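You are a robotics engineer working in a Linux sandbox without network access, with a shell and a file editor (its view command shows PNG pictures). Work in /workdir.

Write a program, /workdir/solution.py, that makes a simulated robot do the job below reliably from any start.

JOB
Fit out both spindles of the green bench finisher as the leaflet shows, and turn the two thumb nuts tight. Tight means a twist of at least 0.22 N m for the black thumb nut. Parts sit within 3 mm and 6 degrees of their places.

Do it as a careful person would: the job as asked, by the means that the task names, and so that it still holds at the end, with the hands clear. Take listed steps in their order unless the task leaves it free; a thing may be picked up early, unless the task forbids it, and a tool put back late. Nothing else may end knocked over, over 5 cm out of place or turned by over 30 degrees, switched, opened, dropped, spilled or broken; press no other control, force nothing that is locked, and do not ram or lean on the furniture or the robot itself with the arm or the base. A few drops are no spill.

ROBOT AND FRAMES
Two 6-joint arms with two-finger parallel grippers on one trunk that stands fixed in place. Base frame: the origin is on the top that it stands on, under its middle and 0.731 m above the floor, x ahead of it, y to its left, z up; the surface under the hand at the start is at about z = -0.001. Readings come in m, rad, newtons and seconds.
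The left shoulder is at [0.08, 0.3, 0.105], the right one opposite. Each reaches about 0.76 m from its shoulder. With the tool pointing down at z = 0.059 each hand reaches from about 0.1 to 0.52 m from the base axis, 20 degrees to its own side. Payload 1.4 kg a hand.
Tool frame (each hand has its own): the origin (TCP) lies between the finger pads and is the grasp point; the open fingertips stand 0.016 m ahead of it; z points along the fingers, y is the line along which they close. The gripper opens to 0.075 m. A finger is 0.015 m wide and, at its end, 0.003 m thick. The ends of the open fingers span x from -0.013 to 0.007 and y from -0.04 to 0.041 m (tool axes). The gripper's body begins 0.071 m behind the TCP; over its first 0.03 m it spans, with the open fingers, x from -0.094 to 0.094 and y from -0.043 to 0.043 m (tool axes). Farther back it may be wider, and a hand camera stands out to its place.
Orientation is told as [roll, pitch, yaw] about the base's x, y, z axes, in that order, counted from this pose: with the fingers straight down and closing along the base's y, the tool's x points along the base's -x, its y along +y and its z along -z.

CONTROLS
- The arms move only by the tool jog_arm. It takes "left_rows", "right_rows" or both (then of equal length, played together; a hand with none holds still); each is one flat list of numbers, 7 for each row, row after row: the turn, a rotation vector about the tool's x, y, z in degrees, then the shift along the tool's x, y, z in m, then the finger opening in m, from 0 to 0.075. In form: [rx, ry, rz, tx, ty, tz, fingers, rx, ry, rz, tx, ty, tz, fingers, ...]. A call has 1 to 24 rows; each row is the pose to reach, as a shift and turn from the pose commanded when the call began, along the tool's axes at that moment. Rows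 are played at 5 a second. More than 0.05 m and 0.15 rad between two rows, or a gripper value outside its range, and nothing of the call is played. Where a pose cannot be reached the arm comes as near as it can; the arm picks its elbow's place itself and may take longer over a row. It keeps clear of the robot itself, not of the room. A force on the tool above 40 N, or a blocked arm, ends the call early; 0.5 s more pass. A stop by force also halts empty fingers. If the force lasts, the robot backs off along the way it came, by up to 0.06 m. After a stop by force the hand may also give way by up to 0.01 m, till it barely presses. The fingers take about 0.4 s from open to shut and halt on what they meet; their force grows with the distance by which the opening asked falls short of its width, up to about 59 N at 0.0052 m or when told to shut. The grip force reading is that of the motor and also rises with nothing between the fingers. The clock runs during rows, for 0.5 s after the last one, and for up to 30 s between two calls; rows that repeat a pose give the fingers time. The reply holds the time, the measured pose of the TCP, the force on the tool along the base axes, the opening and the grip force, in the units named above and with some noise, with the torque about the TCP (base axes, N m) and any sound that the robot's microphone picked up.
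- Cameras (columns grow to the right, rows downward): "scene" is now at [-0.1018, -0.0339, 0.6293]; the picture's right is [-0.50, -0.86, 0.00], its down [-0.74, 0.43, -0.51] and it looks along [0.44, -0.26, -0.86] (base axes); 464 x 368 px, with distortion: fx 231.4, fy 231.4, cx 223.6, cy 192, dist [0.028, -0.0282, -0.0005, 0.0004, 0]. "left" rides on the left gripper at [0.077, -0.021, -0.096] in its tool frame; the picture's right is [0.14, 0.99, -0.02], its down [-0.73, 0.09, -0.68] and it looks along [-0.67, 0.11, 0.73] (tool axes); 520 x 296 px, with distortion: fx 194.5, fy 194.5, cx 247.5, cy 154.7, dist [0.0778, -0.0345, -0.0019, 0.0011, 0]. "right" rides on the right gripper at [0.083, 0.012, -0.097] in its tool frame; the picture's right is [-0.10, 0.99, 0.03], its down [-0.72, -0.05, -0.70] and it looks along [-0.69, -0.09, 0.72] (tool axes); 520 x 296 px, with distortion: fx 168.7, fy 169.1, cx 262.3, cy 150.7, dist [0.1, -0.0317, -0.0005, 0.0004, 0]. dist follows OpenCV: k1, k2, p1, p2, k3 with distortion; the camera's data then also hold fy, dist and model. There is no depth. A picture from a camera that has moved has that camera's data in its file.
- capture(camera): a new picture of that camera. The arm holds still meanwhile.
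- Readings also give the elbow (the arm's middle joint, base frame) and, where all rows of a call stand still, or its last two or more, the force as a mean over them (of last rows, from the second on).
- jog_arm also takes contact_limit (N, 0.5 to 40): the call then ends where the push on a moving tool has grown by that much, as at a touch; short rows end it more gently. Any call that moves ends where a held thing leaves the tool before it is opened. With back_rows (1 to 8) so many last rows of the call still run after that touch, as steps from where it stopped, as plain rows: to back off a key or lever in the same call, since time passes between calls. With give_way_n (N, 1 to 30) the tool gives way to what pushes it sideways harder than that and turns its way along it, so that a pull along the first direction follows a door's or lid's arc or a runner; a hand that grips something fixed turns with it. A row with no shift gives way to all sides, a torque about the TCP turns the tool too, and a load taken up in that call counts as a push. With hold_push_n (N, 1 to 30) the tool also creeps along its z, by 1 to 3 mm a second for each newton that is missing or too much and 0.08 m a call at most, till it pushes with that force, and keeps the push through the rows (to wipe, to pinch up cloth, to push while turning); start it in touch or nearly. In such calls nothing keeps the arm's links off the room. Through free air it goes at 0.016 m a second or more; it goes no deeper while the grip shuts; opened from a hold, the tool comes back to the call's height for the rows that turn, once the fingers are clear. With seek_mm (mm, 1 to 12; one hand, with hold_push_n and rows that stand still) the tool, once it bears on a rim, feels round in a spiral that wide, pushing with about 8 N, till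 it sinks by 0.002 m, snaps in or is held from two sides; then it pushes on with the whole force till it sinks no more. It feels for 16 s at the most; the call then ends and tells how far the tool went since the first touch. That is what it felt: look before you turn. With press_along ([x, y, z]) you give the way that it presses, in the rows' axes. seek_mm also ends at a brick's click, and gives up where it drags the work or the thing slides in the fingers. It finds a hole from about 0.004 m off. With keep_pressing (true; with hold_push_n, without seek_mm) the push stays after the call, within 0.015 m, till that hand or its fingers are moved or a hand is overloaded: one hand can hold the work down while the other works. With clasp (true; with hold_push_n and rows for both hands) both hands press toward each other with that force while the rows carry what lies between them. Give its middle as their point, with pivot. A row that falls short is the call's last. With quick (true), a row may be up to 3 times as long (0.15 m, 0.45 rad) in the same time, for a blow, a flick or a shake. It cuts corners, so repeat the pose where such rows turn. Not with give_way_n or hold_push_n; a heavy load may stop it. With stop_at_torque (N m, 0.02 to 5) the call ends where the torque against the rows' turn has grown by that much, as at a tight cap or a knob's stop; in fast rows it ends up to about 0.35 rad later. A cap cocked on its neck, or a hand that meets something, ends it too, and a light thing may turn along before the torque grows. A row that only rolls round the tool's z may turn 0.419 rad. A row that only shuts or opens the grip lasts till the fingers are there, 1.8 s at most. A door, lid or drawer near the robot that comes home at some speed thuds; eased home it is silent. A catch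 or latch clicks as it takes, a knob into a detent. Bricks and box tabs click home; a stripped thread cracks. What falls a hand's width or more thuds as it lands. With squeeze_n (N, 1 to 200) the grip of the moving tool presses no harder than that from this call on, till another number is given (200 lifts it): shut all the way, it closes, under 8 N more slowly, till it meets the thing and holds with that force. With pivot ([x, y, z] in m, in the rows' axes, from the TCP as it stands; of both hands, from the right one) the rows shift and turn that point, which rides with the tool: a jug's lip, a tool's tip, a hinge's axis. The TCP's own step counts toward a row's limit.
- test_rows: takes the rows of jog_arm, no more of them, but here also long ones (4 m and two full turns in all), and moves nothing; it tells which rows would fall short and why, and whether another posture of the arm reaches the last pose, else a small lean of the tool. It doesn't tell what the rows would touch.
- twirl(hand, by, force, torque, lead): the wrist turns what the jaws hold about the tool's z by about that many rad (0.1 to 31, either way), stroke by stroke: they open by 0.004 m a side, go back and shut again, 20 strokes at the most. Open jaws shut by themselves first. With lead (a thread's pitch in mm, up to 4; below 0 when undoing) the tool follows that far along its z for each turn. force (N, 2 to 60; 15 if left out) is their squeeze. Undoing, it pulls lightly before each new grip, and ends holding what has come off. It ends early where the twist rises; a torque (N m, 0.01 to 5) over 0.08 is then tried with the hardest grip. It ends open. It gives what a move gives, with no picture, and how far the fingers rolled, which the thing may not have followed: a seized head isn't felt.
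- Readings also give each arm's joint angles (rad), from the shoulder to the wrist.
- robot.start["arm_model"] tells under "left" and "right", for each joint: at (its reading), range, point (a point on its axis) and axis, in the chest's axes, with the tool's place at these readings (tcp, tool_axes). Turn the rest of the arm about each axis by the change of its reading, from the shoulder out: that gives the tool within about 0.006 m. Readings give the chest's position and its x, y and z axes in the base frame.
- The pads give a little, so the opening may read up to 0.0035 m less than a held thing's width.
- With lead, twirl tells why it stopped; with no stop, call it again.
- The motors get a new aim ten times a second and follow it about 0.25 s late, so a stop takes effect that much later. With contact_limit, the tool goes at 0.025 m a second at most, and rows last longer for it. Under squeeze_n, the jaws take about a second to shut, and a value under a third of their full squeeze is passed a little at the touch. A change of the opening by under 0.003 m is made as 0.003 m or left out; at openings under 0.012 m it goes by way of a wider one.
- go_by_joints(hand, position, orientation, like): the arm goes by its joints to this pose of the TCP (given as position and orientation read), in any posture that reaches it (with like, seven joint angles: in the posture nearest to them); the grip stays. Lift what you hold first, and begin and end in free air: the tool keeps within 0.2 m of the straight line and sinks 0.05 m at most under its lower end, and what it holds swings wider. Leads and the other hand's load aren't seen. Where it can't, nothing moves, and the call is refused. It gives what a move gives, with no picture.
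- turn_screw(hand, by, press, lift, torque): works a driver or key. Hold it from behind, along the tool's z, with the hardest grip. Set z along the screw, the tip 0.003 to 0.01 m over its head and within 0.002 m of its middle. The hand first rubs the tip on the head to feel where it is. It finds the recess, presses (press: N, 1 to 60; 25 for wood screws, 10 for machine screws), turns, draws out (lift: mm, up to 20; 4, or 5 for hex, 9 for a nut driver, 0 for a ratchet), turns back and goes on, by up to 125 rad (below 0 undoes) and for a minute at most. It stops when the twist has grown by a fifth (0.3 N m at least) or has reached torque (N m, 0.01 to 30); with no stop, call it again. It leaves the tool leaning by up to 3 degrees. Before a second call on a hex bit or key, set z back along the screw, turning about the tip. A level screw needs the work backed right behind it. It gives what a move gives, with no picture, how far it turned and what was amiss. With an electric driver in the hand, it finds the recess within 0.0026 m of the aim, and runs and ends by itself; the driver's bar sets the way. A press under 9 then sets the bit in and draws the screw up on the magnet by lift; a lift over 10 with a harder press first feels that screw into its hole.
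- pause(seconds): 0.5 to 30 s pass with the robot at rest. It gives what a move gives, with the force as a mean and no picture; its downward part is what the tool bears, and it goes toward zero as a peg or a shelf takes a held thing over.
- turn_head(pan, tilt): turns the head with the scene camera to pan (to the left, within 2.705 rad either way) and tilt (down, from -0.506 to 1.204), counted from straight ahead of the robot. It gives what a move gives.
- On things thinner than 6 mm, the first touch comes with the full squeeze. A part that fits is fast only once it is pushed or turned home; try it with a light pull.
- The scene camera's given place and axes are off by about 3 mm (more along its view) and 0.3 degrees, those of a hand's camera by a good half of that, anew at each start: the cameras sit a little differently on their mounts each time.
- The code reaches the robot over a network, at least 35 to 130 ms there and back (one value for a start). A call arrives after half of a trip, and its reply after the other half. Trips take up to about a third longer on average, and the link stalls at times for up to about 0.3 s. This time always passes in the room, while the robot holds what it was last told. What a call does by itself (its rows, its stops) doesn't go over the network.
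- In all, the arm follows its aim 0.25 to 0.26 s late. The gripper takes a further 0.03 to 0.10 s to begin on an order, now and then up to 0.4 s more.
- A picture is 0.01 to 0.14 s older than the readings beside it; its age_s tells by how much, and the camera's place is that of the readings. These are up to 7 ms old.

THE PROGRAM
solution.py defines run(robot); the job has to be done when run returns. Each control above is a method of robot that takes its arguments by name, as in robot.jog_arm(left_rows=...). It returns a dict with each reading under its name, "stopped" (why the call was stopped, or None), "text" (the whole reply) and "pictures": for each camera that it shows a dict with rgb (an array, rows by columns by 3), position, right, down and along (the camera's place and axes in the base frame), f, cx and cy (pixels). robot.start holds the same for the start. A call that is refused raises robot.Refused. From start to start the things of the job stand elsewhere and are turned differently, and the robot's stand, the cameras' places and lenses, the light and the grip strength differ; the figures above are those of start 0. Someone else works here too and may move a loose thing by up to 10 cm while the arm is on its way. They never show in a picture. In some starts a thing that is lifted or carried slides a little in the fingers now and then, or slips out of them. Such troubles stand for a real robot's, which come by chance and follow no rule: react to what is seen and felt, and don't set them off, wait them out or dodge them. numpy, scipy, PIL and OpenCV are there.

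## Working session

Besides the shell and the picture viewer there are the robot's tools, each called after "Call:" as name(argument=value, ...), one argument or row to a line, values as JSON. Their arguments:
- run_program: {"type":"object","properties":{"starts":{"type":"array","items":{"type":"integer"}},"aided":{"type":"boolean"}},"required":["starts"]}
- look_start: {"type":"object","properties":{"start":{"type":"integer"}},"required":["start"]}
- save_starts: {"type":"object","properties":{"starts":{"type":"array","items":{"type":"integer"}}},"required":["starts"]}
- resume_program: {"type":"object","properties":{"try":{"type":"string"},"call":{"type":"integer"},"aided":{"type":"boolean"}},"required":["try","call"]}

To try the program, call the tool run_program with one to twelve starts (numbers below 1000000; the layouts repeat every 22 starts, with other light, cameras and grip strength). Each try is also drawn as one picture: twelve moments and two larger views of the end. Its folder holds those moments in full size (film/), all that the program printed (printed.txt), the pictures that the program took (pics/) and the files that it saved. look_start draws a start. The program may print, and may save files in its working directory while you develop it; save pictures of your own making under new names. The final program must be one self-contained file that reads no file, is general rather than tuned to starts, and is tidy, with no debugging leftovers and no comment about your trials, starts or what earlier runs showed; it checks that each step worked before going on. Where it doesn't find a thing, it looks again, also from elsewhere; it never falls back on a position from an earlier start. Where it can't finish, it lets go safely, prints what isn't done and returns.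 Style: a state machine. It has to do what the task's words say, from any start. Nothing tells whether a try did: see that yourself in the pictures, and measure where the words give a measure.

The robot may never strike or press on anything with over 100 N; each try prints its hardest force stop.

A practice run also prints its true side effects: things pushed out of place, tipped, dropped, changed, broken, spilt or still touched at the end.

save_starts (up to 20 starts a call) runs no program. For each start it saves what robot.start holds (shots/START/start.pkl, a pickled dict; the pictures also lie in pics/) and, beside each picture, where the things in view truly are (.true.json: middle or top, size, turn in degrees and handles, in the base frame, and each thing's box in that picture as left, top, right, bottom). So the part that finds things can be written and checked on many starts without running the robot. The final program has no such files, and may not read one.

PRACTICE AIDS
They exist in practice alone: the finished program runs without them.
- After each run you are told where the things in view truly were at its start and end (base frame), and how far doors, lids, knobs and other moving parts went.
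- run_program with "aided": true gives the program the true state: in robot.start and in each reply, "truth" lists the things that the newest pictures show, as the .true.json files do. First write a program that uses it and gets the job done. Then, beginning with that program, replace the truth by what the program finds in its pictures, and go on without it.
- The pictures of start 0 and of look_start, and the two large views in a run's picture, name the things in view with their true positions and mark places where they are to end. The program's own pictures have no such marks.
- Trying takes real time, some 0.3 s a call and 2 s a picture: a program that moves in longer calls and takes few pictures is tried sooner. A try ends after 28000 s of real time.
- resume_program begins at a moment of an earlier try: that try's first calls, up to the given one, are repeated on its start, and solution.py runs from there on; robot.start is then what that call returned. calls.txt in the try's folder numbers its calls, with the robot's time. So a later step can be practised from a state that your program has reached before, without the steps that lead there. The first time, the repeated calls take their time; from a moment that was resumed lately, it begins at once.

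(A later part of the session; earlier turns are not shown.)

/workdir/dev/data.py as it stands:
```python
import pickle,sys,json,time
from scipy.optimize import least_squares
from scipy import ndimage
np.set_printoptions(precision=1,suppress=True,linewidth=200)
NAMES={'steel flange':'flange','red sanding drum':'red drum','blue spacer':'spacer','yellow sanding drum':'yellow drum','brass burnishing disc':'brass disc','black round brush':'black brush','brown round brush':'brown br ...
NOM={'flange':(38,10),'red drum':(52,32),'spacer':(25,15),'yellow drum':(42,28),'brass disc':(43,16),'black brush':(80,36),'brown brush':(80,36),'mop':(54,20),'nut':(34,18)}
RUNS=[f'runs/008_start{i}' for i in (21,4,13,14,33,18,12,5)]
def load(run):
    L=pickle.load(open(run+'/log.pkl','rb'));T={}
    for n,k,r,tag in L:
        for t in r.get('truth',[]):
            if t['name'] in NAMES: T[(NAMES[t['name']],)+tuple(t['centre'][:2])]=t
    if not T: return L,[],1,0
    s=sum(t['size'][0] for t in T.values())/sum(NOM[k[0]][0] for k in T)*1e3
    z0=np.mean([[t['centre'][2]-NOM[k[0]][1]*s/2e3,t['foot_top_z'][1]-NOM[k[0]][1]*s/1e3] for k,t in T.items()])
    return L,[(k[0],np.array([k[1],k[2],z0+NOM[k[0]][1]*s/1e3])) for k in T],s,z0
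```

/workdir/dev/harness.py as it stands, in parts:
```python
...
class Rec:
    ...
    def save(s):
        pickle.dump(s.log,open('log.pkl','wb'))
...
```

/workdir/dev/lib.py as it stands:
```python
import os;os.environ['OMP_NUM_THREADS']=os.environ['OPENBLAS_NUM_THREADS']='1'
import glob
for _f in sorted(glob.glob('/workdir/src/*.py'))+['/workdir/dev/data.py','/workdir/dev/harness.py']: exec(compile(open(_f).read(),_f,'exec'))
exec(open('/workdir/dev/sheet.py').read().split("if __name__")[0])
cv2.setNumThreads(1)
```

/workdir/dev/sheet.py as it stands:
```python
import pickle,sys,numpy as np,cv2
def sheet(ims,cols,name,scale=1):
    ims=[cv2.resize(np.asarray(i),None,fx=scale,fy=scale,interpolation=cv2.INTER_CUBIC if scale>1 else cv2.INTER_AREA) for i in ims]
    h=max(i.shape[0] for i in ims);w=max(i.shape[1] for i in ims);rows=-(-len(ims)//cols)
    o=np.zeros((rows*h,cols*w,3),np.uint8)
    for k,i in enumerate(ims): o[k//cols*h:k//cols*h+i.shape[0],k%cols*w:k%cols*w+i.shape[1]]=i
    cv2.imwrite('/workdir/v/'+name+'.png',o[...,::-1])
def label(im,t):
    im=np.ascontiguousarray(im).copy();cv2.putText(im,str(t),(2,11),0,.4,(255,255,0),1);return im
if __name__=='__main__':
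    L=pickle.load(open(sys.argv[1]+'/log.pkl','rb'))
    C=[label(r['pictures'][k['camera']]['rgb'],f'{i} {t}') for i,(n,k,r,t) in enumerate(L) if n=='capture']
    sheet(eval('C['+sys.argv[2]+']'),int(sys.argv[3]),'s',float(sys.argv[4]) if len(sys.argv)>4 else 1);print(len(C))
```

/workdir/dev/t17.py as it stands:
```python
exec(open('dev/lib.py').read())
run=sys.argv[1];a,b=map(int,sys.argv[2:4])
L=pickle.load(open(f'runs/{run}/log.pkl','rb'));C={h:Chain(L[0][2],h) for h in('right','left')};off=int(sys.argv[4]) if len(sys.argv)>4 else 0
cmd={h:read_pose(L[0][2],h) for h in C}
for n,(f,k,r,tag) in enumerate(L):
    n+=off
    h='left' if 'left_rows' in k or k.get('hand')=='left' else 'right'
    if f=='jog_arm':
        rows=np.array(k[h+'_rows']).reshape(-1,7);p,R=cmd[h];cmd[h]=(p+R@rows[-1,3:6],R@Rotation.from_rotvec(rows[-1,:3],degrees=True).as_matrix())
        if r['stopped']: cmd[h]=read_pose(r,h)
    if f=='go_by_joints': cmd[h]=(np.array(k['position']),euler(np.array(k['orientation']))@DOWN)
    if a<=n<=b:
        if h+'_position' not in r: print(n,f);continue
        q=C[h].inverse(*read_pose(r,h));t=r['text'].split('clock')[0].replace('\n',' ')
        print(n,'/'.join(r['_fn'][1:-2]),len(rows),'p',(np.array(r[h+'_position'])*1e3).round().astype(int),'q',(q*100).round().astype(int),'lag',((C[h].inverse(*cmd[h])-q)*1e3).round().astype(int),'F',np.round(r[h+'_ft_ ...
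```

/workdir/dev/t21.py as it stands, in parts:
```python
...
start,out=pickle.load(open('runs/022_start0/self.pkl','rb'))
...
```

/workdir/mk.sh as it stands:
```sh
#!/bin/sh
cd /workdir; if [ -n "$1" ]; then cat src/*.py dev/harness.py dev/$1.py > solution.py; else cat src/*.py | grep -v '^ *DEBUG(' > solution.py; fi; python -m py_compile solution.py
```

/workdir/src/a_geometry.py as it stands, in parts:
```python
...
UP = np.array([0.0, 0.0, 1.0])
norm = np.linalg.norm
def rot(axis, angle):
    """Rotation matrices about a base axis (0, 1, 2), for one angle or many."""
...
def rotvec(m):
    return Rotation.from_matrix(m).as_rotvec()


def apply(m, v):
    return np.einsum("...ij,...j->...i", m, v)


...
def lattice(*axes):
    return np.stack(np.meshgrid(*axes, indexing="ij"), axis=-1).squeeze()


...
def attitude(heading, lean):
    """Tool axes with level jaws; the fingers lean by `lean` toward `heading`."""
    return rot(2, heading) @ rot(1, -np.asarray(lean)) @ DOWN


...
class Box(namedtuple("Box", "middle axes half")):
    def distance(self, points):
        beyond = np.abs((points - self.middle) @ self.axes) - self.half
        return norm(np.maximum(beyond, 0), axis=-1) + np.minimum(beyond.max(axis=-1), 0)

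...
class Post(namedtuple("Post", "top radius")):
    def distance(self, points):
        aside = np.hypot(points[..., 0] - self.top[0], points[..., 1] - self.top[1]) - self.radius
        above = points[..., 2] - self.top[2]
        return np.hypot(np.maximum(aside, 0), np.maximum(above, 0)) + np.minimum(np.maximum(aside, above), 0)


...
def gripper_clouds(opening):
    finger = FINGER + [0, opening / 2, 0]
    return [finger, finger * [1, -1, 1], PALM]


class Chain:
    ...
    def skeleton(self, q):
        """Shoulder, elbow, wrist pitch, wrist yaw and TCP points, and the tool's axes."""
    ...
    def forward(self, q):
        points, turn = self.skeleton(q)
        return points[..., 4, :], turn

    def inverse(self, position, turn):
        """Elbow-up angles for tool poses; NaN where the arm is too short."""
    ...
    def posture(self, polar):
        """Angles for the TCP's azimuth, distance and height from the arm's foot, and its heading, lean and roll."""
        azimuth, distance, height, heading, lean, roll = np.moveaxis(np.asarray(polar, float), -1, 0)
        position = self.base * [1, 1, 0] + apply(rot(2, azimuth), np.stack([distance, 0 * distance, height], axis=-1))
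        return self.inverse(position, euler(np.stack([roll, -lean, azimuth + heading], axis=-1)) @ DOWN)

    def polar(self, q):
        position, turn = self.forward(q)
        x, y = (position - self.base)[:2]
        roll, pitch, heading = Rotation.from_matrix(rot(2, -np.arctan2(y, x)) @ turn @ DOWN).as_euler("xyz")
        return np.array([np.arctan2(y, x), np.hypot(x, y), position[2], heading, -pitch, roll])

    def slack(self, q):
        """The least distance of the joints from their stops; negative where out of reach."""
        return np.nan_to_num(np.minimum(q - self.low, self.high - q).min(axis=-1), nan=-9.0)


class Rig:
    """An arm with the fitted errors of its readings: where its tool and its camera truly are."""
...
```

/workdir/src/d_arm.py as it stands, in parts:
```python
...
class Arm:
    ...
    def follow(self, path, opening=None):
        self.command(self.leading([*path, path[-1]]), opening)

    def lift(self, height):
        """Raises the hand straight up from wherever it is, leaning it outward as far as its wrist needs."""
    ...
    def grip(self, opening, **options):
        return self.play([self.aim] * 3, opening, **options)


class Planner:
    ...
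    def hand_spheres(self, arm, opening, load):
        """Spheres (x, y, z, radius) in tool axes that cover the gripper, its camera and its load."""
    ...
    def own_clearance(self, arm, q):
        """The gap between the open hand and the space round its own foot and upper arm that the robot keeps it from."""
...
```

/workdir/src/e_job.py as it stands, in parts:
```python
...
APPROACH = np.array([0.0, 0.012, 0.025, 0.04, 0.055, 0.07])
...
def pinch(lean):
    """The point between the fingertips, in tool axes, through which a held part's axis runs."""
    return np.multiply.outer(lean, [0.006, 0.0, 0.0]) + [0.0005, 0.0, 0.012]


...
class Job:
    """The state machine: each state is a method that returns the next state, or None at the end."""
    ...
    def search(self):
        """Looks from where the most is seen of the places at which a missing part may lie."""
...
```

View /workdir/start0/pics/000_scene.png

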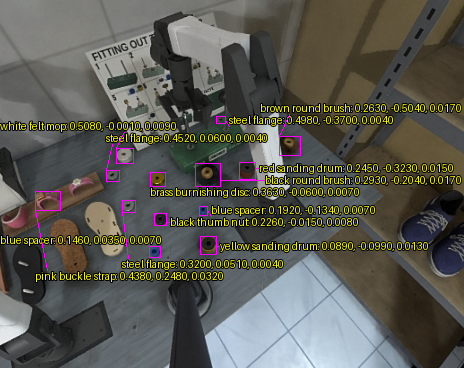

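```bash
cd /workdir && python - <<'E'
__name__='x';exec(open('dev/t21.py').read())
print(why)
for o in out[:4]: print(o[2][:700]);print()
E
W=330 python dev/t17.py 023_start1 424 430; W=330 python dev/t17.py 023_start6 401 405
```

```text
Counter({("the arm would meet the robot's body", True): 356, 'every row is in reach': 50, ("the arm would meet the robot's body", False): 30, ('joint 6 at its end (1 is at the shoulder)', False): 13, ('joint 4 at its end (1 is at the shoulder)', False): 1})
right hand would fall short: row 6, 7, 8, 9, 10, 11, 12, 13, 14, 15, 16, 17, 18, 19 (row 6: joint 6 at its end (1 is at the shoulder); short by 0.025 m and 2.548 rad; no clear posture reaches the last pose from here; it does with the tool turned by [0.454, -0.122, 0.244] rad about the base axes)

right hand would fall short: row 18, 19, 20, 21, 22, 23, 24 (row 18: the arm would meet the robot's body; short by 0.015 m and 0.0 rad; no clear posture reaches the last pose from here)

right hand would fall short: row 20, 21, 22, 23, 24 (row 20: the arm would meet the robot's body; short by 0.011 m and 0.0 rad; no clear posture reaches the last pose from here)

right hand would fall short: row 19, 20, 21, 22 (row 19: the arm would meet the robot's body; short by 0.01 m and 0.0 rad; no clear posture reaches the last pose from here)

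424 run/drive 21 p [ 139 -374   83] q [-46 -52 214 152   5 -54] lag [-3 -1  0  1 -4 -2] F [0 0 0] w 50.7 
425 travel/follow 13 p [ 130 -365   81] q [-25 -30 211 161  15 -49] lag [  0   7 -22  22  21   8] F [-4 -1 -3] w 50.7 
426 capture
427 pick/follow 6 p [ 127 -366   36] q [-26 -24 226 140  15 -51] lag [ -6  18  28 -51  19 -13] F [1 1 3] w 50.7 
428 back_out/follow 5 p [ 131 -367   78] q [-27 -33 213 158  15 -51] lag [ 9 -3  0  4 18 11] F [ 1  2 -3] w 50.7 
429 drive/pick 5 p [ 130 -367   78] q [-27 -33 213 158  15 -51] lag [-2 -3  0 -3  2 -1] F [ 0 -1  0] w 50.7 
430 travel/follow 14 p [ 135 -366   81] q [-42 -52 215 154   4 -56] lag [-41 -27  27  34 -35 -31] F [2 1 2] w 50.7 
401 travel/follow 15 p [ 144 -321   83] q [-52 -38 211 161  -6  31] lag [ -1 -18  17 -15  16 -21] F [ 3 -1  2] w 54.3 
402 capture
403 pick/follow 6 p [ 143 -321   83] q [-52 -38 211 161  -6  30] lag [   1   78  165 -219   16  -13] F [ 5 -1  2] w 54.3 
404 run/drive 6 p [ 143 -321   83] q [-52 -38 211 161  -6  30] lag [-2  0  0  0  1 -2] F [ 0 -1  0] w 54.3 
405 back_out/follow 2 p [ 143 -321   83] q [-52 -38 211 161  -6  30] lag [-2 25  0 31  1 19] F [0 0 0] w 54.3 
```

```bash
cd /workdir && cat > dev/x5.py <<'E'
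def run(robot):
    job=Job(robot);rng=np.random.default_rng(1);out=[]
    for arm in job.arms.values():
        arm.lift(0.25);arm.follow(np.linspace(arm.q, arm.rest, 10))
    arm=job.arm;C=arm.chain
    for op,n in((.05,700),(.075,900),(.03,1100)):
      arm.grip(op)
      while len(out)<n:
        az,h,hd,le=rng.uniform([-1.3,.012,-2.8,-.65],[1.3,.09,2.8,.5]);h=h if rng.random()<.5 else .016
        q=C.posture([[az,r,h,hd,le,0] for r in np.arange(.25,.03,-.012)])
        ok=C.slack(q)>.01
        if not ok[:11].all(): continue
        q=q[:np.argmin(np.r_[ok,0])][:19];mid=C.posture([az,.3,.2,0,.3,0])
        Q=np.vstack([np.linspace(arm.aim,mid,3)[1:],np.linspace(mid,q[0],5)[1:-1],q])
        (o,A),(p,R)=C.forward(arm.aim),C.forward(Q)
        rows=np.column_stack([np.degrees(rotvec(A.T@R)),(p-o)@A,np.full(len(Q),op)])
        try: r=robot.test_rows(right_rows=rows.ravel().tolist());out.append((Q,op,r['text']))
        except robot.Refused as e: out.append((Q,op,'refused'))
    pickle.dump((robot.start,out),open('self.pkl','wb'))
E
./mk.sh x5
```

```text
(no output)
```

Call:
run_program(
  starts=[1],
  aided=true,
)

```text
start 1: the program ran to its end; ended at 151 s after 1107 calls; force stops 0; side effects: none; picture: runs/024_start1/film.png
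truly, at the start (base frame, m): steel flange middle [0.277, -0.009, -0.005], turned -19.0 degrees; red sanding drum middle [0.281, -0.443, 0.006], turned 119.0 degrees; blue spacer middle [0.28, 0.107, -0.002], turned 28.0 degrees; yellow sanding drum middle [0.222, -0.092, 0.004], turned -156.0 degrees; blue spacer middle [0.271, -0.152, -0.002], turned -49.0 degrees; brass burnishing disc middle [0.48, -0.381, -0.002], turned 25.0 degrees; steel flange middle [0.543, 0.044, -0.005], turned -10.0 degrees; black round brush middle [0.409, -0.004, 0.008], turned -161.0 degrees; white felt mop middle [0.396, 0.122, 0.0], turned -50.0 degrees; blue spacer middle [0.143, 0.098, -0.002], turned -37.0 degrees; brown round brush middle [0.269, -0.345, 0.008], turned -83.0 degrees; steel flange middle [0.463, -0.27, -0.005], turned 132.0 degrees; black thumb nut middle [0.149, -0.287, -0.001], turned -4.0 degrees; black thumb nut middle [0.449, -0.079, -0.001], turned -122.0 degrees; pink buckle strap middle [0.424, 0.295, 0.019], turned 5.0 degrees; pink heel cup middle [0.413, 0.371, 0.014], turned 5.0 degrees
truly, at the end (base frame, m): steel flange middle [0.277, -0.009, -0.005], turned -19.0 degrees; red sanding drum middle [0.281, -0.443, 0.006], turned 119.0 degrees; blue spacer middle [0.28, 0.107, -0.002], turned 28.0 degrees; yellow sanding drum middle [0.222, -0.092, 0.004], turned -156.0 degrees; blue spacer middle [0.271, -0.152, -0.002], turned -49.0 degrees; brass burnishing disc middle [0.48, -0.381, -0.002], turned 25.0 degrees; steel flange middle [0.543, 0.044, -0.005], turned -10.0 degrees; black round brush middle [0.409, -0.004, 0.008], turned -161.0 degrees; white felt mop middle [0.396, 0.122, 0.0], turned -50.0 degrees; blue spacer middle [0.143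, 0.098, -0.002], turned -37.0 degrees; brown round brush middle [0.269, -0.345, 0.008], turned -83.0 degrees; black thumb nut middle [0.149, -0.287, -0.001], turned -4.0 degrees; black thumb nut middle [0.449, -0.079, -0.001], turned -122.0 degrees; right black outsole middle [0.257, 0.373, 0.009], turned 5.0 degrees; right cork midsole middle [0.265, 0.275, -0.002], turned 5.0 degrees; pink heel cup middle [0.413, 0.371, 0.014], turned 5.0 degrees
```

```bash
cd /workdir && cat > dev/t26.py <<'E'
exec(open('dev/lib.py').read())
import re,types,collections
E=[];OK=[];why=collections.Counter()
for f in('runs/024_start1/self.pkl','runs/022_start0/self.pkl'):
  start,out=pickle.load(open(f,'rb'))
  job=Job(types.SimpleNamespace(start=start));arm=job.arm;C=arm.chain;P=job.planner
  for Q,op,t in out:
    if '022' in f: op=.0751
    m=re.search(r'\(row (\d+): (.*?); short by ([\d.]+)',t)
    if not m: why[t[:30]]+=1;OK+=[(Q[-1],op)]*(t!='refused');continue
    n=int(m[1])-1;why[m[2],n>5]+=1
    if n>5 and 'meet' in m[2]:
        s=min(float(m[3])/(.016 if '022' in f else .012),1);E.append((Q[n]*(1-s)+Q[n-1]*s,op))
Q=np.array([e[0] for e in E]);op=np.array([e[1] for e in E]);pol=np.array([C.polar(q) for q in Q]);k=pol[:,1]<.24;Q,op,pol=Q[k],op[k],pol[k]
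if __name__=='__main__':
  print(why,C.base,C.offset*1e3,arm.rig.eye*1e3);np.set_printoptions(precision=2)
  r=P.own_clearance(arm,Q)*1e3
  for o in np.unique(op): print(o,(op==o).sum(),np.percentile(r[op==o],[0,2,10,30,50,70,90,98,100]))
  k=np.flatnonzero((pol[:,2]<.02)&(pol[:,1]<.112));k=k[np.argsort(np.abs(pol[k,0]))]
  for i in k: print(pol[i,:5]*[1,1e3,1e3,1,1],op[i],round(r[i],1),Q[i])
  print('ok')
  for q,o in OK:
    p=C.polar(q)
    if p[1]<.11: print(p[:5]*[1,1e3,1e3,1,1],o,round(P.own_clearance(arm,q[None])[0]*1e3,1),q)
E
python dev/t26.py | cut -c1-150 | head -90
```

```text
Counter({("the arm would meet the robot's body", True): 1432, 'every row is in reach': 52, ("the arm would meet the robot's body", False): 38, ('joint
0.03 194 [-30.88 -29.54 -26.5  -20.48 -15.48  -9.52  -0.82   7.64  52.74]
0.05 684 [-28.22 -22.5  -19.21 -16.11 -12.64  -9.    -1.08   4.08  62.49]
0.075 196 [-26.84 -21.25 -14.7   -9.62  -6.66  -3.42   0.09   4.16  45.1 ]
0.0751 348 [-26.53 -20.53 -14.1   -8.7   -6.31  -4.36  -0.31   3.82  12.1 ]
[ 0.   80.   16.3  -1.14 -0.49] 0.0751 -10.6 [-0.69 -0.06  2.32  1.33 -0.21  0.4 ]
[ 0.   87.   15.87 -0.71 -0.1 ] 0.075 -0.6 [-0.28 -0.42  2.38  1.28 -0.04  0.42]
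[-0.   97.02 15.81  0.19 -0.63] 0.05 -19.4 [ 0.11  0.27  2.07  1.43  0.05 -0.07]
[  0.01 103.02  15.85   1.18   0.01] 0.03 -14.9 [ 0.33 -0.54  2.41  1.26 -0.01 -0.86]
[  0.01 111.    15.84   0.94  -0.28] 0.05 4.1 [ 0.43 -0.16  2.27  1.27  0.14 -0.51]
[-0.02 66.   15.8  -0.71 -0.62] 0.075 -17.1 [-0.5   0.13  2.24  1.38 -0.13  0.19]
[ 0.02 74.01 15.83 -0.51 -0.46] 0.075 -21.7 [-0.29 -0.02  2.26  1.35 -0.09  0.18]
[ 0.03 94.   15.77  1.42 -0.48] 0.05 -11.6 [ 0.82 -0.11  2.35  1.3   0.27 -0.56]
[  0.05 106.07  15.78   1.47   0.12] 0.03 -17.6 [ 0.26 -0.64  2.44  1.31 -0.12 -1.26]
[-0.05 91.02 17.49 -0.12 -0.6 ] 0.05 -20.1 [-0.12  0.22  2.1   1.42 -0.03  0.04]
[ -0.06 100.95  15.78  -1.45  -0.46] 0.05 -9.5 [-0.84 -0.13  2.35  1.29 -0.28  0.62]
[-0.06 73.99 15.83 -0.87 -0.34] 0.05 -11.8 [-0.55 -0.21  2.34  1.32 -0.12  0.35]
[ -0.07 111.    15.87  -0.5   -0.  ] 0.03 -6.8 [-0.21 -0.4   2.35  1.2  -0.    0.36]
[ -0.08 102.99  15.78   1.12  -0.58] 0.05 1.9 [ 0.55  0.11  2.21  1.34  0.26 -0.42]
[-0.09 75.98 12.19 -0.75 -0.49] 0.0751 -9.3 [-0.54  0.02  2.27  1.33 -0.14  0.26]
[  0.09 106.04  14.5   -0.83   0.11] 0.05 -4.7 [-0.06 -0.58  2.42  1.21  0.07  0.67]
[ -0.09 111.    15.87  -1.07   0.01] 0.05 -5.2 [-0.37 -0.48  2.38  1.23  0.    0.79]
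[  0.1  108.93  15.74  -1.78  -0.59] 0.05 -15.0 [-0.9  -0.08  2.4   1.26 -0.41  0.69]
[ -0.1  112.    15.87  -1.59  -0.02] 0.03 -13.1 [-0.49 -0.56  2.43  1.28 -0.02  1.19]
[-0.1  69.99 15.77 -1.03 -0.63] 0.05 -18.5 [-0.78  0.1   2.28  1.36 -0.2   0.28]
[-0.1  96.98 15.8   1.57 -0.31] 0.03 -18.8 [ 0.67 -0.35  2.42  1.3   0.22 -0.78]
[  0.13 111.03  15.89   1.77   0.11] 0.03 -18.3 [ 0.36 -0.64  2.44  1.34 -0.11 -1.54]
[ -0.13 111.02  15.87  -1.65   0.28] 0.03 -18.8 [-0.09 -0.61  2.42  1.37  0.28  1.7 ]
[  0.14 112.     7.59  -0.86   0.22] 0.0751 -7.1 [ 0.1  -0.65  2.47  1.17  0.16  0.8 ]
[-0.14 91.01 15.84 -0.46 -0.24] 0.05 -17.7 [-0.36 -0.2   2.29  1.29 -0.06  0.23]
[ -0.15 111.97  15.79   1.45  -0.44] 0.075 -3.9 [ 0.57 -0.12  2.33  1.27  0.29 -0.68]
[ -0.15 104.96  15.76  -1.71  -0.51] 0.03 -28.2 [-1.08 -0.16  2.4   1.28 -0.35  0.72]
[ 0.15 97.01 15.84  0.99 -0.15] 0.05 -3.7 [ 0.56 -0.36  2.36  1.27  0.09 -0.58]
[-0.15 77.98 15.81 -0.99 -0.4 ] 0.05 -15.1 [-0.73 -0.15  2.33  1.33 -0.16  0.39]
[  0.16 106.03  15.77   0.96  -0.21] 0.05 2.1 [ 0.56 -0.26  2.31  1.26  0.11 -0.55]
[-0.17 79.   11.4  -0.76 -0.6 ] 0.0751 -6.6 [-0.64  0.15  2.22  1.36 -0.16  0.23]
[-0.17 85.01 15.85 -0.65 -0.07] 0.05 -7.0 [-0.43 -0.46  2.39  1.28 -0.03  0.39]
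[-0.17 98.95 13.6  -1.44 -0.47] 0.05 -16.8 [-0.96 -0.1   2.35  1.28 -0.28  0.6 ]
[-0.18 99.94 15.73  1.71 -0.6 ] 0.05 -11.7 [ 0.83 -0.05  2.39  1.29  0.38 -0.61]
[  0.18 106.04  15.78  -1.04   0.06] 0.03 -8.0 [-0.06 -0.55  2.41  1.24  0.04  0.8 ]
[ 0.19 87.98 15.83 -1.13 -0.31] 0.03 -4.9 [-0.39 -0.25  2.35  1.3  -0.16  0.53]
[-0.19 94.99  6.34 -1.01 -0.46] 0.0751 -7.4 [-0.75  0.01  2.28  1.27 -0.2   0.41]
[-0.19 96.97 15.77  1.51 -0.52] 0.05 -10.8 [ 0.67 -0.08  2.36  1.3   0.31 -0.58]
[ -0.21 109.01  15.85  -1.     0.01] 0.05 -2.8 [-0.47 -0.48  2.39  1.23  0.01  0.74]
[  0.22 106.01  15.77   0.98  -0.52] 0.05 -0.5 [ 0.75  0.08  2.2   1.34  0.22 -0.4 ]
[-0.23 93.   15.79 -0.99 -0.39] 0.075 -7.2 [-0.75 -0.11  2.29  1.31 -0.17  0.44]
[-0.23 87.99 15.82 -0.81 -0.42] 0.075 -4.8 [-0.67 -0.05  2.26  1.33 -0.14  0.33]
[  0.24 111.    15.88  -0.88   0.14] 0.05 -3.3 [ 0.11 -0.59  2.42  1.21  0.09  0.75]
[  0.25 110.91  15.72  -1.85  -0.59] 0.05 -6.6 [-0.77 -0.11  2.42  1.26 -0.42  0.73]
[  0.25 106.02  15.77  -0.36  -0.19] 0.03 -18.4 [ 0.11 -0.2   2.26  1.26 -0.04  0.21]
[  0.26 109.99  19.79   0.91  -0.49] 0.0751 -0.1 [ 0.73  0.06  2.17  1.35  0.2  -0.4 ]
[-0.26 94.03 15.77  1.1  -0.29] 0.03 -2.1 [ 0.28 -0.25  2.34  1.29  0.15 -0.55]
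[  0.26 102.02  15.82  -0.1   -0.49] 0.03 -19.1 [ 0.21  0.14  2.11  1.38 -0.02  0.04]
[  0.27 102.02  18.22   0.48  -0.6 ] 0.05 -16.6 [ 0.54  0.23  2.08  1.42  0.12 -0.18]
[  0.27 105.03  15.81  -0.73   0.15] 0.05 -5.7 [ 0.17 -0.63  2.43  1.21  0.09  0.62]
[ -0.27 106.01  15.77   0.75  -0.6 ] 0.05 -7.7 [ 0.15  0.22  2.11  1.39  0.19 -0.28]
[ 0.29 99.01 15.81  0.59 -0.64] 0.03 -15.3 [ 0.63  0.26  2.09  1.42  0.15 -0.2 ]
[ 0.29 84.99 15.81 -1.01 -0.35] 0.075 1.8 [-0.26 -0.18  2.33  1.31 -0.16  0.44]
[-0.29 98.95 15.76  1.73 -0.42] 0.03 -15.2 [ 0.63 -0.29  2.44  1.29  0.3  -0.77]
[  0.3  112.     2.32   1.3   -0.08] 0.0751 -5.8 [ 0.7  -0.41  2.43  1.18  0.06 -0.89]
[  0.3  104.01  15.83  -0.85   0.01] 0.05 0.6 [ 0.07 -0.49  2.39  1.23  0.01  0.62]
[ -0.31 110.97  15.82   1.77  -0.24] 0.05 -10.4 [ 0.4  -0.46  2.45  1.28  0.21 -1.05]
[ -0.31 106.01  15.77   1.31  -0.39] 0.075 -2.9 [ 0.34 -0.15  2.32  1.28  0.24 -0.62]
[ 0.31 65.98 15.79 -0.96 -0.55] 0.05 -13.3 [-0.33  0.01  2.3   1.36 -0.17  0.27]
[-0.31 78.01 15.81 -0.5  -0.57] 0.075 -17.5 [-0.62  0.13  2.19  1.38 -0.1   0.16]
[ -0.32 106.01  15.77  -0.16  -0.41] 0.03 -19.3 [-0.4   0.07  2.14  1.34 -0.03  0.07]
[ -0.32 111.    15.85   1.47  -0.12] 0.05 -13.6 [ 0.17 -0.46  2.4   1.26  0.1  -0.98]
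[-0.32 99.01 15.86  1.09 -0.09] 0.03 -8.8 [ 0.06 -0.44  2.39  1.27  0.06 -0.69]
[-0.33 99.02 15.81  0.39 -0.63] 0.03 -17.8 [-0.11  0.27  2.07  1.43  0.1  -0.13]
[-0.34 98.99 15.83  1.21 -0.28] 0.05 -7.0 [ 0.23 -0.26  2.35  1.28  0.17 -0.63]
[  0.35 110.01  15.88  -0.63   0.33] 0.075 -11.8 [ 0.42 -0.79  2.49  1.19  0.21  0.67]
[  0.35 102.99  15.79   1.11  -0.59] 0.05 -10.4 [ 0.98  0.12  2.21  1.35  0.26 -0.41]
[  0.36 111.95  15.8   -1.79  -0.3 ] 0.03 -9.1 [-0.4  -0.42  2.45  1.27 -0.25  1.01]
[ -0.4  109.04  15.85   1.55   0.3 ] 0.03 -18.4 [-0.47 -0.63  2.43  1.36 -0.3  -1.62]
[-0.4  82.   15.77 -1.06 -0.46] 0.03 -24.1 [-1.02 -0.08  2.31  1.33 -0.19  0.4 ]
[ -0.42 112.    15.81   0.94  -0.46] 0.05 2.8 [ 0.05  0.04  2.19  1.32  0.2  -0.43]
[-0.43 74.01 15.81 -0.49 -0.64] 0.05 -18.9 [-0.74  0.19  2.18  1.4  -0.1   0.14]
[  0.44 106.05  15.78   1.49  -0.09] 0.03 -20.4 [ 0.93 -0.51  2.42  1.28  0.08 -0.99]
[-0.45 98.99 15.84 -1.09 -0.21] 0.05 -14.1 [-0.92 -0.31  2.35  1.27 -0.12  0.61]
[ -0.45 109.    15.82   1.63  -0.21] 0.05 -12.8 [ 0.19 -0.44  2.42  1.28  0.17 -0.99]
[ 0.47 99.   15.84  1.01 -0.25] 0.05 -14.0 [ 0.93 -0.25  2.33  1.28  0.13 -0.54]
[ -0.48 101.99  15.79   1.16  -0.51] 0.075 4.4 [ 0.15  0.01  2.25  1.32  0.25 -0.47]
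[ 0.49 66.   15.83 -0.72 -0.36] 0.05 -14.3 [ 0.05 -0.19  2.34  1.34 -0.1   0.26]
[ -0.49 107.96  19.15   1.26  -0.37] 0.0751 -1.5 [ 0.11 -0.16  2.3   1.3   0.22 -0.62]
[-0.52 92.01 15.82 -0.49 -0.22] 0.05 -15.3 [-0.74 -0.23  2.3   1.28 -0.06  0.26]
[ 0.52 88.98 15.84 -1.06 -0.23] 0.03 -4.7 [ 0.02 -0.32  2.37  1.29 -0.12  0.55]
[ 0.52 77.95 15.76 -1.37 -0.58] 0.03 -12.6 [-0.36 -0.01  2.34  1.33 -0.26  0.42]
[ -0.52 103.    15.83   1.6   -0.15] 0.03 -16.8 [ 0.07 -0.51  2.44  1.29  0.13 -1.  ]
[ -0.54 102.95  15.03   1.24  -0.37] 0.0751 -1.4 [ 0.08 -0.15  2.32  1.28  0.21 -0.59]
[ -0.54 106.01  15.78   0.18  -0.55] 0.05 -17.1 [-0.45  0.22  2.06  1.41  0.04 -0.07]
```

```bash
cd /workdir && cat > dev/t27.py <<'E'
__name__='x';exec(open('dev/t26.py').read())
np.set_printoptions(precision=0)
p,R=C.forward(Q);sk=C.skeleton(Q)[0];B=C.base*[1,1,0]
A0=rot(2,Q[:,0]);A1=A0@rot(1,Q[:,1])
def hand(x):
    f,m,c=x[:12].reshape(3,4),x[12:24].reshape(3,4),x[24:40].reshape(4,4)
    f=np.vstack([f,(f[0]+f[1])/2,(f[1]+f[2])/2,(f[0]+f[2])/2]);m=np.vstack([m,(m[0]+m[1])/2]);c=np.vstack([c,(c[0]+c[1])/2,(c[2]+c[3])/2])
    M=[1,-1,1,1];return np.vstack([f,f*M,m,m*M,c]),np.r_[[.5]*6,[-.5]*6,[0]*14]
def box(d,h):
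    b=np.abs(d)-h;return norm(np.maximum(b,0),axis=-1)+np.minimum(b.max(-1),0)
def parts(x,j=None):
    S,o=hand(x);y=x[40:]
    if j is None: L=S[None,:,:3]+(op[:,None]*o)[...,None]*[0,1,0];r=S[:,3]
    else: L=(S[j,:3]+(op*o[j])[:,None]*[0,1,0])[:,None];r=S[j,3:]
    H=p[:,None]+L@R.transpose(0,2,1)
    a=Post(B+[0,0,y[0]],0).distance(H)-y[1]
    d=(H-sk[:,:1])@A1
    b=box(d-[y[2],y[3],.13+y[12]],[abs(y[13]),abs(y[4]),.13])-y[5]
    s=box(d-[0,y[14],0],[0,abs(y[6]),0])-y[7]
    c=box(H-B,np.abs(y[8:11]))-y[11]
    return np.array([a,b,s,c])-r
x0=np.array([0,.003,.005,.01, 0,.02,-.06,.015, -.08,.02,-.06,.015, 0,.03,-.08,.015,-.08,.03,-.08,.015, -.044,0,-.12,.034, .084,.03,-.116,.012,.084,-.01,-.116,.012,.095,.03,-.1,.008,.095,-.01,-.1,.008,
   .06,.04, 0,0,.005,.04, .02,.035, .03,.1,.03,.01,0,.002,0]);rng=np.random.default_rng(int(sys.argv[1]))
def fit(x,n=25):
    for it in range(n):
        X=parts(x).min(0);j=X.argmin(1);r=X.min(1)*1e3
        J=np.array([(parts(x+1e-6*e,j).min(0)[:,0]*1e3-r)/1e-6 for e in np.eye(len(x))]).T
        w=1/np.sqrt(1+(r/1)**2)*(np.abs(r)<30)
        x=x-np.linalg.solve(J.T*w@J+np.eye(len(x))*(3e6 if it<n-8 else 1e6),J.T*w@r+2e3*(x-x0))
    r=parts(x).min((0,2))*1e3;return np.sqrt(1+np.minimum(r*r,400)).mean()-1,x,r
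best=fit(x0);t0=time.time()
while time.time()-t0<200:
    s=fit(best[1]+rng.normal(0,.012,len(x0))*(rng.random(len(x0))<.2))
    if s[0]<best[0]: best=s
c,x,r=best;print(round(c,3));print(x[:40].reshape(-1,4)*1e3,x[40:]*1e3);np.set_printoptions(precision=1);print(np.percentile(r,[0,1,5,20,50,80,95,99,100]))
X=parts(x);print(collections.Counter([tuple(map(int,np.unravel_index(X[:,i].argmin(),X[:,i].shape))) for i in range(len(r))]).most_common(22))
np.save(f'dev/self{sys.argv[1]}.npy',x)
E
(python dev/t27.py 0 > /tmp/a0 & python dev/t27.py 1 > /tmp/a1; wait; cat /tmp/a0 /tmp/a1)
```

```text
1.567
[[   2.    3.   -8.   16.]
 [  -2.   15.  -65.   22.]
 [ -85.   28.  -66.   10.]
 [ -16.   21.  -87.   31.]
 [ -72.   16.  -85.   35.]
 [ -72.   -2. -108.    3.]
 [  85.   40. -111.    7.]
 [  69.   -9. -113.    1.]
 [  96.   22. -120.   13.]
 [  96.    6. -126.    6.]] [ 46.  32. -10.   2.   0.  39.  33.  14. -10.  77.  52.  23.  -1. -10.  -1.]
[-19.5  -8.8  -5.1  -2.4  -0.3   1.5   3.9  10.1  83.6]
[((1, 22), 172), ((1, 7), 162), ((1, 20), 117), ((1, 1), 117), ((3, 6), 93), ((1, 23), 67), ((3, 0), 63), ((3, 9), 55), ((1, 9), 47), ((3, 3), 45), ((1, 4), 38), ((1, 10), 37), ((3, 2), 35), ((3, 11), 34), ((3, 7), 31), ((1, 3), 28), ((3, 1), 28), ((3, 8), 27), ((3, 5), 25), ((1, 21), 24), ((1, 2), 23), ((3, 10), 16)]
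1.55
[[   1.    2.   -8.   13.]
 [  -2.   15.  -65.   19.]
 [ -84.   25.  -67.   10.]
 [ -10.   25.  -79.   25.]
 [ -76.   24.  -85.   25.]
 [ -13.    0. -128.   36.]
 [  84.   41. -109.    2.]
 [  86.   21. -120.   18.]
 [  88.   18. -121.    1.]
 [ 109.   17. -122.   -2.]] [ 76.  34. -13.   2.   0.  42.  39.  16.  10.  78.  52.  25.  -0.  14.   6.]
[-20.8  -8.7  -5.2  -2.2  -0.2   1.6   4.   10.3  84.1]
[((1, 21), 194), ((1, 7), 161), ((1, 1), 115), ((3, 6), 94), ((1, 20), 90), ((1, 23), 75), ((3, 0), 63), ((3, 9), 57), ((1, 9), 46), ((3, 3), 45), ((1, 10), 39), ((1, 4), 38), ((3, 11), 35), ((3, 2), 34), ((1, 3), 29), ((3, 5), 27), ((3, 8), 27), ((3, 1), 27), ((3, 7), 26), ((1, 2), 25), ((2, 21), 17), ((1, 24), 17)]
```

```bash
cd /workdir && cat > dev/t28.py <<'E'
import sys;sys.argv=['',0]
exec(open('dev/t27.py').read().split('best=fit')[0])
np.set_printoptions(precision=2)
print(arm.rig.eye,Job(types.SimpleNamespace(start=pickle.load(open('runs/024_start1/self.pkl','rb'))[0])).arm.rig.eye,C.base)
X=[np.load(f'dev/self{i}.npy') for i in(0,1)]
def model(q,o):
    global Q,op,p,R,sk,A1
    Q=q;op=np.full(len(q),o);p,R=C.forward(Q);sk=C.skeleton(Q)[0];A1=rot(2,Q[:,0])@rot(1,Q[:,1])
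    return np.mean([parts(x).min((0,2)) for x in X],0)
for name,xy,o in(('flange',(.130,-.367),.051),('brass',(.146,-.316),.055),('nut',(.149,-.287),.047)):
    h,l=lattice(np.arange(-3.1,3.1,.07),np.arange(-.65,.6,.05)).reshape(-1,2).T;T=attitude(h,l)
    q=C.inverse(np.array([*xy,0.])+APPROACH[:,None,None]*UP-apply(T,pinch(l)),T);g=(C.slack(q)>.05).all(0);q,h,l=q[:,g],h[g],l[g]
    m=model(q.reshape(-1,6),o).reshape(6,-1)*1e3
    S=P.hand_spheres(arm,o,None);pp,RR=C.forward(q[0]);H=pp[:,None]+S[:,:3]@RR.transpose(0,2,1);plate=(Box(C.base*[1,1,0],np.eye(3),np.array([.043,.112,.018])).distance(H)-S[:,3]).min(1)*1e3
    print(name)
    for le in np.unique(l)[::2]:
        i=np.flatnonzero(l==le);i=i[np.minimum(m[:,i].min(0),plate[i]).argmax()];print('  ',round(le,2),round(h[i],2),m[:,i].round(),round(plate[i],1),q[0,i])
E
python dev/t28.py
```

```text
[ 0.08  0.01 -0.1 ] [ 0.08  0.01 -0.1 ] [ 0.06 -0.3   0.1 ]
flange
   -0.65 -0.65 [2. 2. 2. 3. 4. 6.] 1.2 [-0.7   0.32  2.04  1.43  0.03 -0.04]
   -0.55 -0.79 [-1. -0.  0.  2.  4.  6.] -0.7 [-0.78  0.22  2.09  1.39 -0.01  0.01]
   -0.45 0.47 [-1.  0.  2.  2.  0.  1.] 4.8 [-0.09 -0.06  2.3   1.29  0.23 -0.51]
   -0.35 0.4 [-0.  1.  0.  0. -1.  0.] 6.7 [-0.17 -0.16  2.33  1.27  0.19 -0.54]
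   -0.25 0.33 [ 0.  0. -2. -2. -2. -0.] 8.9 [-0.25 -0.26  2.35  1.26  0.14 -0.57]
   -0.15 0.19 [-5. -5. -3. -1. -1.  0.] 13.1 [-0.37 -0.34  2.37  1.25  0.08 -0.56]
   -0.05 0.12 [-5. -5. -6. -5. -3. -1.] 15.8 [-0.46 -0.45  2.4   1.23  0.03 -0.58]
   0.05 0.05 [ -5.  -8. -10.  -8.  -5.  -3.] 17.2 [-0.55 -0.56  2.43  1.23 -0.03 -0.6 ]
   0.15 -0.09 [-13. -13. -13. -13. -10.  -5.] 14.3 [-0.66 -0.67  2.46  1.22 -0.08 -0.57]
   0.25 -0.16 [-13. -14. -15. -14. -13.  -9.] 10.4 [-0.76 -0.79  2.5   1.23 -0.14 -0.59]
   0.35 -1.35 [-18. -18. -17. -16. -11.  -5.] -7.1 [-0.65 -0.91  2.53  1.25  0.22  0.67]
   0.45 -1.42 [-24. -25. -24. -23. -18.  -9.] -7.0 [-0.46 -0.98  2.55  1.3   0.36  0.91]
   0.55 -1.49 [-28. -29. -28. -28. -23. -15.] -6.6 [-0.22 -0.97  2.56  1.37  0.52  1.22]
brass
   -0.65 -0.72 [12. 13. 13. 14. 16. 11.] 14.8 [-0.52  0.27  2.11  1.4  -0.12  0.16]
   -0.55 -0.72 [ 9.  9. 11. 13. 14.  9.] 14.9 [-0.5   0.16  2.16  1.36 -0.11  0.19]
   -0.45 -0.79 [ 8.  9. 11. 14. 11.  6.] 14.1 [-0.53  0.04  2.22  1.32 -0.11  0.24]
   -0.35 -0.79 [ 6.  8. 10. 13. 10.  4.] 14.4 [-0.51 -0.08  2.27  1.29 -0.1   0.26]
   -0.25 -0.79 [3. 5. 8. 8. 6. 3.] 14.0 [-0.48 -0.2   2.31  1.27 -0.07  0.3 ]
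   -0.15 -0.79 [1. 3. 5. 4. 2. 2.] 12.7 [-0.45 -0.33  2.36  1.25 -0.05  0.34]
   -0.05 -0.79 [-1. -1. -1. -0. -2. -0.] 11.5 [-0.41 -0.46  2.4   1.24 -0.02  0.38]
   0.05 -0.72 [-6. -6. -5. -3. -3. -1.] 11.8 [-0.34 -0.58  2.44  1.24  0.02  0.38]
   0.15 -0.65 [-10. -11.  -9.  -6.  -4.  -2.] 12.2 [-0.26 -0.72  2.48  1.24  0.06  0.38]
   0.25 -0.58 [-16. -15. -14. -10.  -4.  -3.] 12.6 [-0.19 -0.86  2.51  1.26  0.1   0.38]
   0.35 -0.51 [-26. -21. -19. -15.  -8.  -3.] 12.0 [-0.11 -1.01  2.55  1.28  0.14  0.38]
   0.45 -0.79 [-33. -33. -30. -26. -21. -14.] 6.2 [ 0.14 -1.06  2.56  1.36  0.36  0.88]
   0.55 -1.0 [-34. -37. -36. -37. -32. -24.] 2.8 [ 0.45 -0.94  2.55  1.46  0.55  1.43]
nut
   -0.65 -0.37 [14. 14. 14. 15. 17. 14.] 26.4 [-0.17  0.28  2.1   1.4  -0.12  0.16]
   -0.55 -0.44 [12. 13. 14. 16. 16. 11.] 25.1 [-0.2   0.16  2.16  1.36 -0.12  0.21]
   -0.45 -0.44 [ 9. 10. 12. 15. 14. 10.] 25.3 [-0.18  0.05  2.21  1.32 -0.11  0.23]
   -0.35 -0.44 [ 7.  8. 10. 14. 13.  8.] 25.7 [-0.16 -0.07  2.26  1.29 -0.09  0.26]
   -0.25 -0.51 [ 7.  9. 11.  9.  7.  5.] 24.9 [-0.17 -0.2   2.31  1.27 -0.08  0.33]
   -0.15 -0.51 [5. 6. 6. 5. 3. 4.] 25.0 [-0.14 -0.32  2.36  1.25 -0.05  0.37]
   -0.05 -0.44 [-1.  0.  2.  3.  2.  3.] 25.5 [-0.07 -0.44  2.39  1.24 -0.02  0.37]
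   0.05 -0.44 [-3. -3. -5. -4. -2. -0.] 24.1 [-0.02 -0.57  2.44  1.23  0.02  0.42]
   0.15 -0.37 [-7. -8. -9. -7. -4. -2.] 24.2 [ 0.06 -0.7   2.47  1.24  0.06  0.43]
   0.25 -0.3 [-14. -14. -13. -10.  -5.  -3.] 24.0 [ 0.14 -0.84  2.51  1.25  0.11  0.43]
   0.35 -0.16 [-23. -19. -18. -15.  -9.  -3.] 26.3 [ 0.22 -1.    2.55  1.27  0.13  0.35]
   0.45 -0.51 [-30. -31. -29. -28. -22. -13.] 14.1 [ 0.48 -1.02  2.55  1.35  0.37  0.94]
   0.55 -0.65 [-32. -35. -34. -34. -29. -20.] 9.3 [ 0.76 -0.95  2.55  1.44  0.54  1.38]
```

```bash
cd /workdir && cat > dev/t29.py <<'E'
__name__='x';exec(open('dev/t26.py').read())
np.set_printoptions(precision=1)
rigs=[Rig(pickle.load(open(f'shots/{s}/start.pkl','rb')),'right') for s in range(8)]
for r in rigs: print(r.eye*1e3,np.degrees(rotvec(rigs[0].eye_axes.T@r.eye_axes)))
p,R=C.forward(Q);sk=C.skeleton(Q)[0];B=C.base*[1,1,0];A1=rot(2,Q[:,0])@rot(1,Q[:,1])
G={o:np.vstack(gripper_clouds(o)) for o in np.unique(op)};L=np.array([G[o] for o in op])
eye=np.array([rigs[int(o!=.0751)].eye for o in op]);ea=np.array([rigs[int(o!=.0751)].eye_axes for o in op])
H0=p[:,None]+L@R.transpose(0,2,1);D0=(H0-sk[:,:1])@A1
def box(d,h):
    b=np.abs(d)-h;return norm(np.maximum(b,0),axis=-1)+np.minimum(b.max(-1),0)
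def parts(x):
    c=eye[:,None]+(x[:3]+lattice([-1,0,1],[-1,0,1],[0]).reshape(-1,3)*[x[3],x[4],0])@ea.transpose(0,2,1);c=p[:,None]+c@R.transpose(0,2,1)
    arm_=lambda d:box(d-[0,0,.13],[0,0,.13])-x[6]
    return np.array([(arm_((c-sk[:,:1])@A1)-x[5]).min(1),arm_(D0).min(1),(box(H0-B,x[7:10])-x[10]).min(1)])
f=lambda x:parts(x).min(0)*1e3
for x0 in([0,0,-.012,.01,.01,.012,.04,.02,.09,.05,.015],[.005,-.01,-.02,.002,.002,.02,.04,.01,.08,.05,.025]):
    s=least_squares(f,x0,loss='cauchy',f_scale=3,x_scale=.01,max_nfev=30);r=f(s.x);k=parts(s.x).argmin(0)
    print(s.x*1e3)
    for j in range(3):
      for m in(op==.0751,op!=.0751): print('  ',j,(m&(k==j)).sum(),np.percentile(r[m&(k==j)],[0,1,5,20,50,80,95,99,100]))
E
python dev/t29.py
```

```text
[ 83.4  10.7 -97.3] [0. 0. 0.]
[  82.5   13.9 -101.1] [ 2.7 -1.8  9.1]
[ 83.4  11.3 -98.1] [ 0.9 -5.9  2.7]
[  86.1   21.2 -100.3] [ 1.5 -3.  10.2]
[  81.9   11.7 -100.6] [-0.5 -2.6  8.7]
[ 81.2  14.  -99.5] [ 6.7 -2.8 11. ]
[ 74.2  18.4 -97.3] [ 3.2 -2.2  8.1]
[  84.4   10.6 -100.6] [ 4.9 -4.1  7.2]
[  7.2  15.6 -16.4   2.7  -6.9  18.6  41.7  14.5  82.5  46.7  20.7]
   0 71 [-13.7 -11.8 -10.3  -6.1  -1.3   2.    4.8  37.1  51.8]
   0 344 [-9.7 -9.1 -6.8 -3.2  0.2  2.5  4.8 11.5 83.9]
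   1 135 [-6.3 -5.8 -4.8 -3.1 -0.6  2.5  5.2 11.4 44.3]
   1 378 [-8.1 -7.  -4.9 -2.6  0.3  3.6  6.1  8.2 10.8]
   2 142 [-11.3 -10.6  -6.6  -3.2   0.5   4.2   7.2  20.8  28.6]
   2 352 [-16.  -11.1  -7.2  -3.4  -0.1   2.5   6.2  38.4  70.6]
[  7.1  15.5 -16.5   2.8  -7.   18.4  41.7  14.5  82.5  46.7  20.7]
   0 70 [-13.6 -11.8 -10.4  -6.2  -1.3   2.    3.4  37.4  51.8]
   0 344 [-9.7 -9.  -6.8 -3.1  0.2  2.5  4.9 11.5 83.9]
   1 136 [-6.3 -5.8 -4.8 -3.1 -0.6  2.6  5.5 11.3 44.3]
   1 378 [-8.1 -7.  -4.9 -2.6  0.3  3.6  6.1  8.2 10.7]
   2 142 [-11.3 -10.6  -6.6  -3.2   0.5   4.2   7.2  20.8  28.6]
   2 352 [-16.  -11.1  -7.2  -3.4  -0.1   2.5   6.2  38.4  70.6]
```

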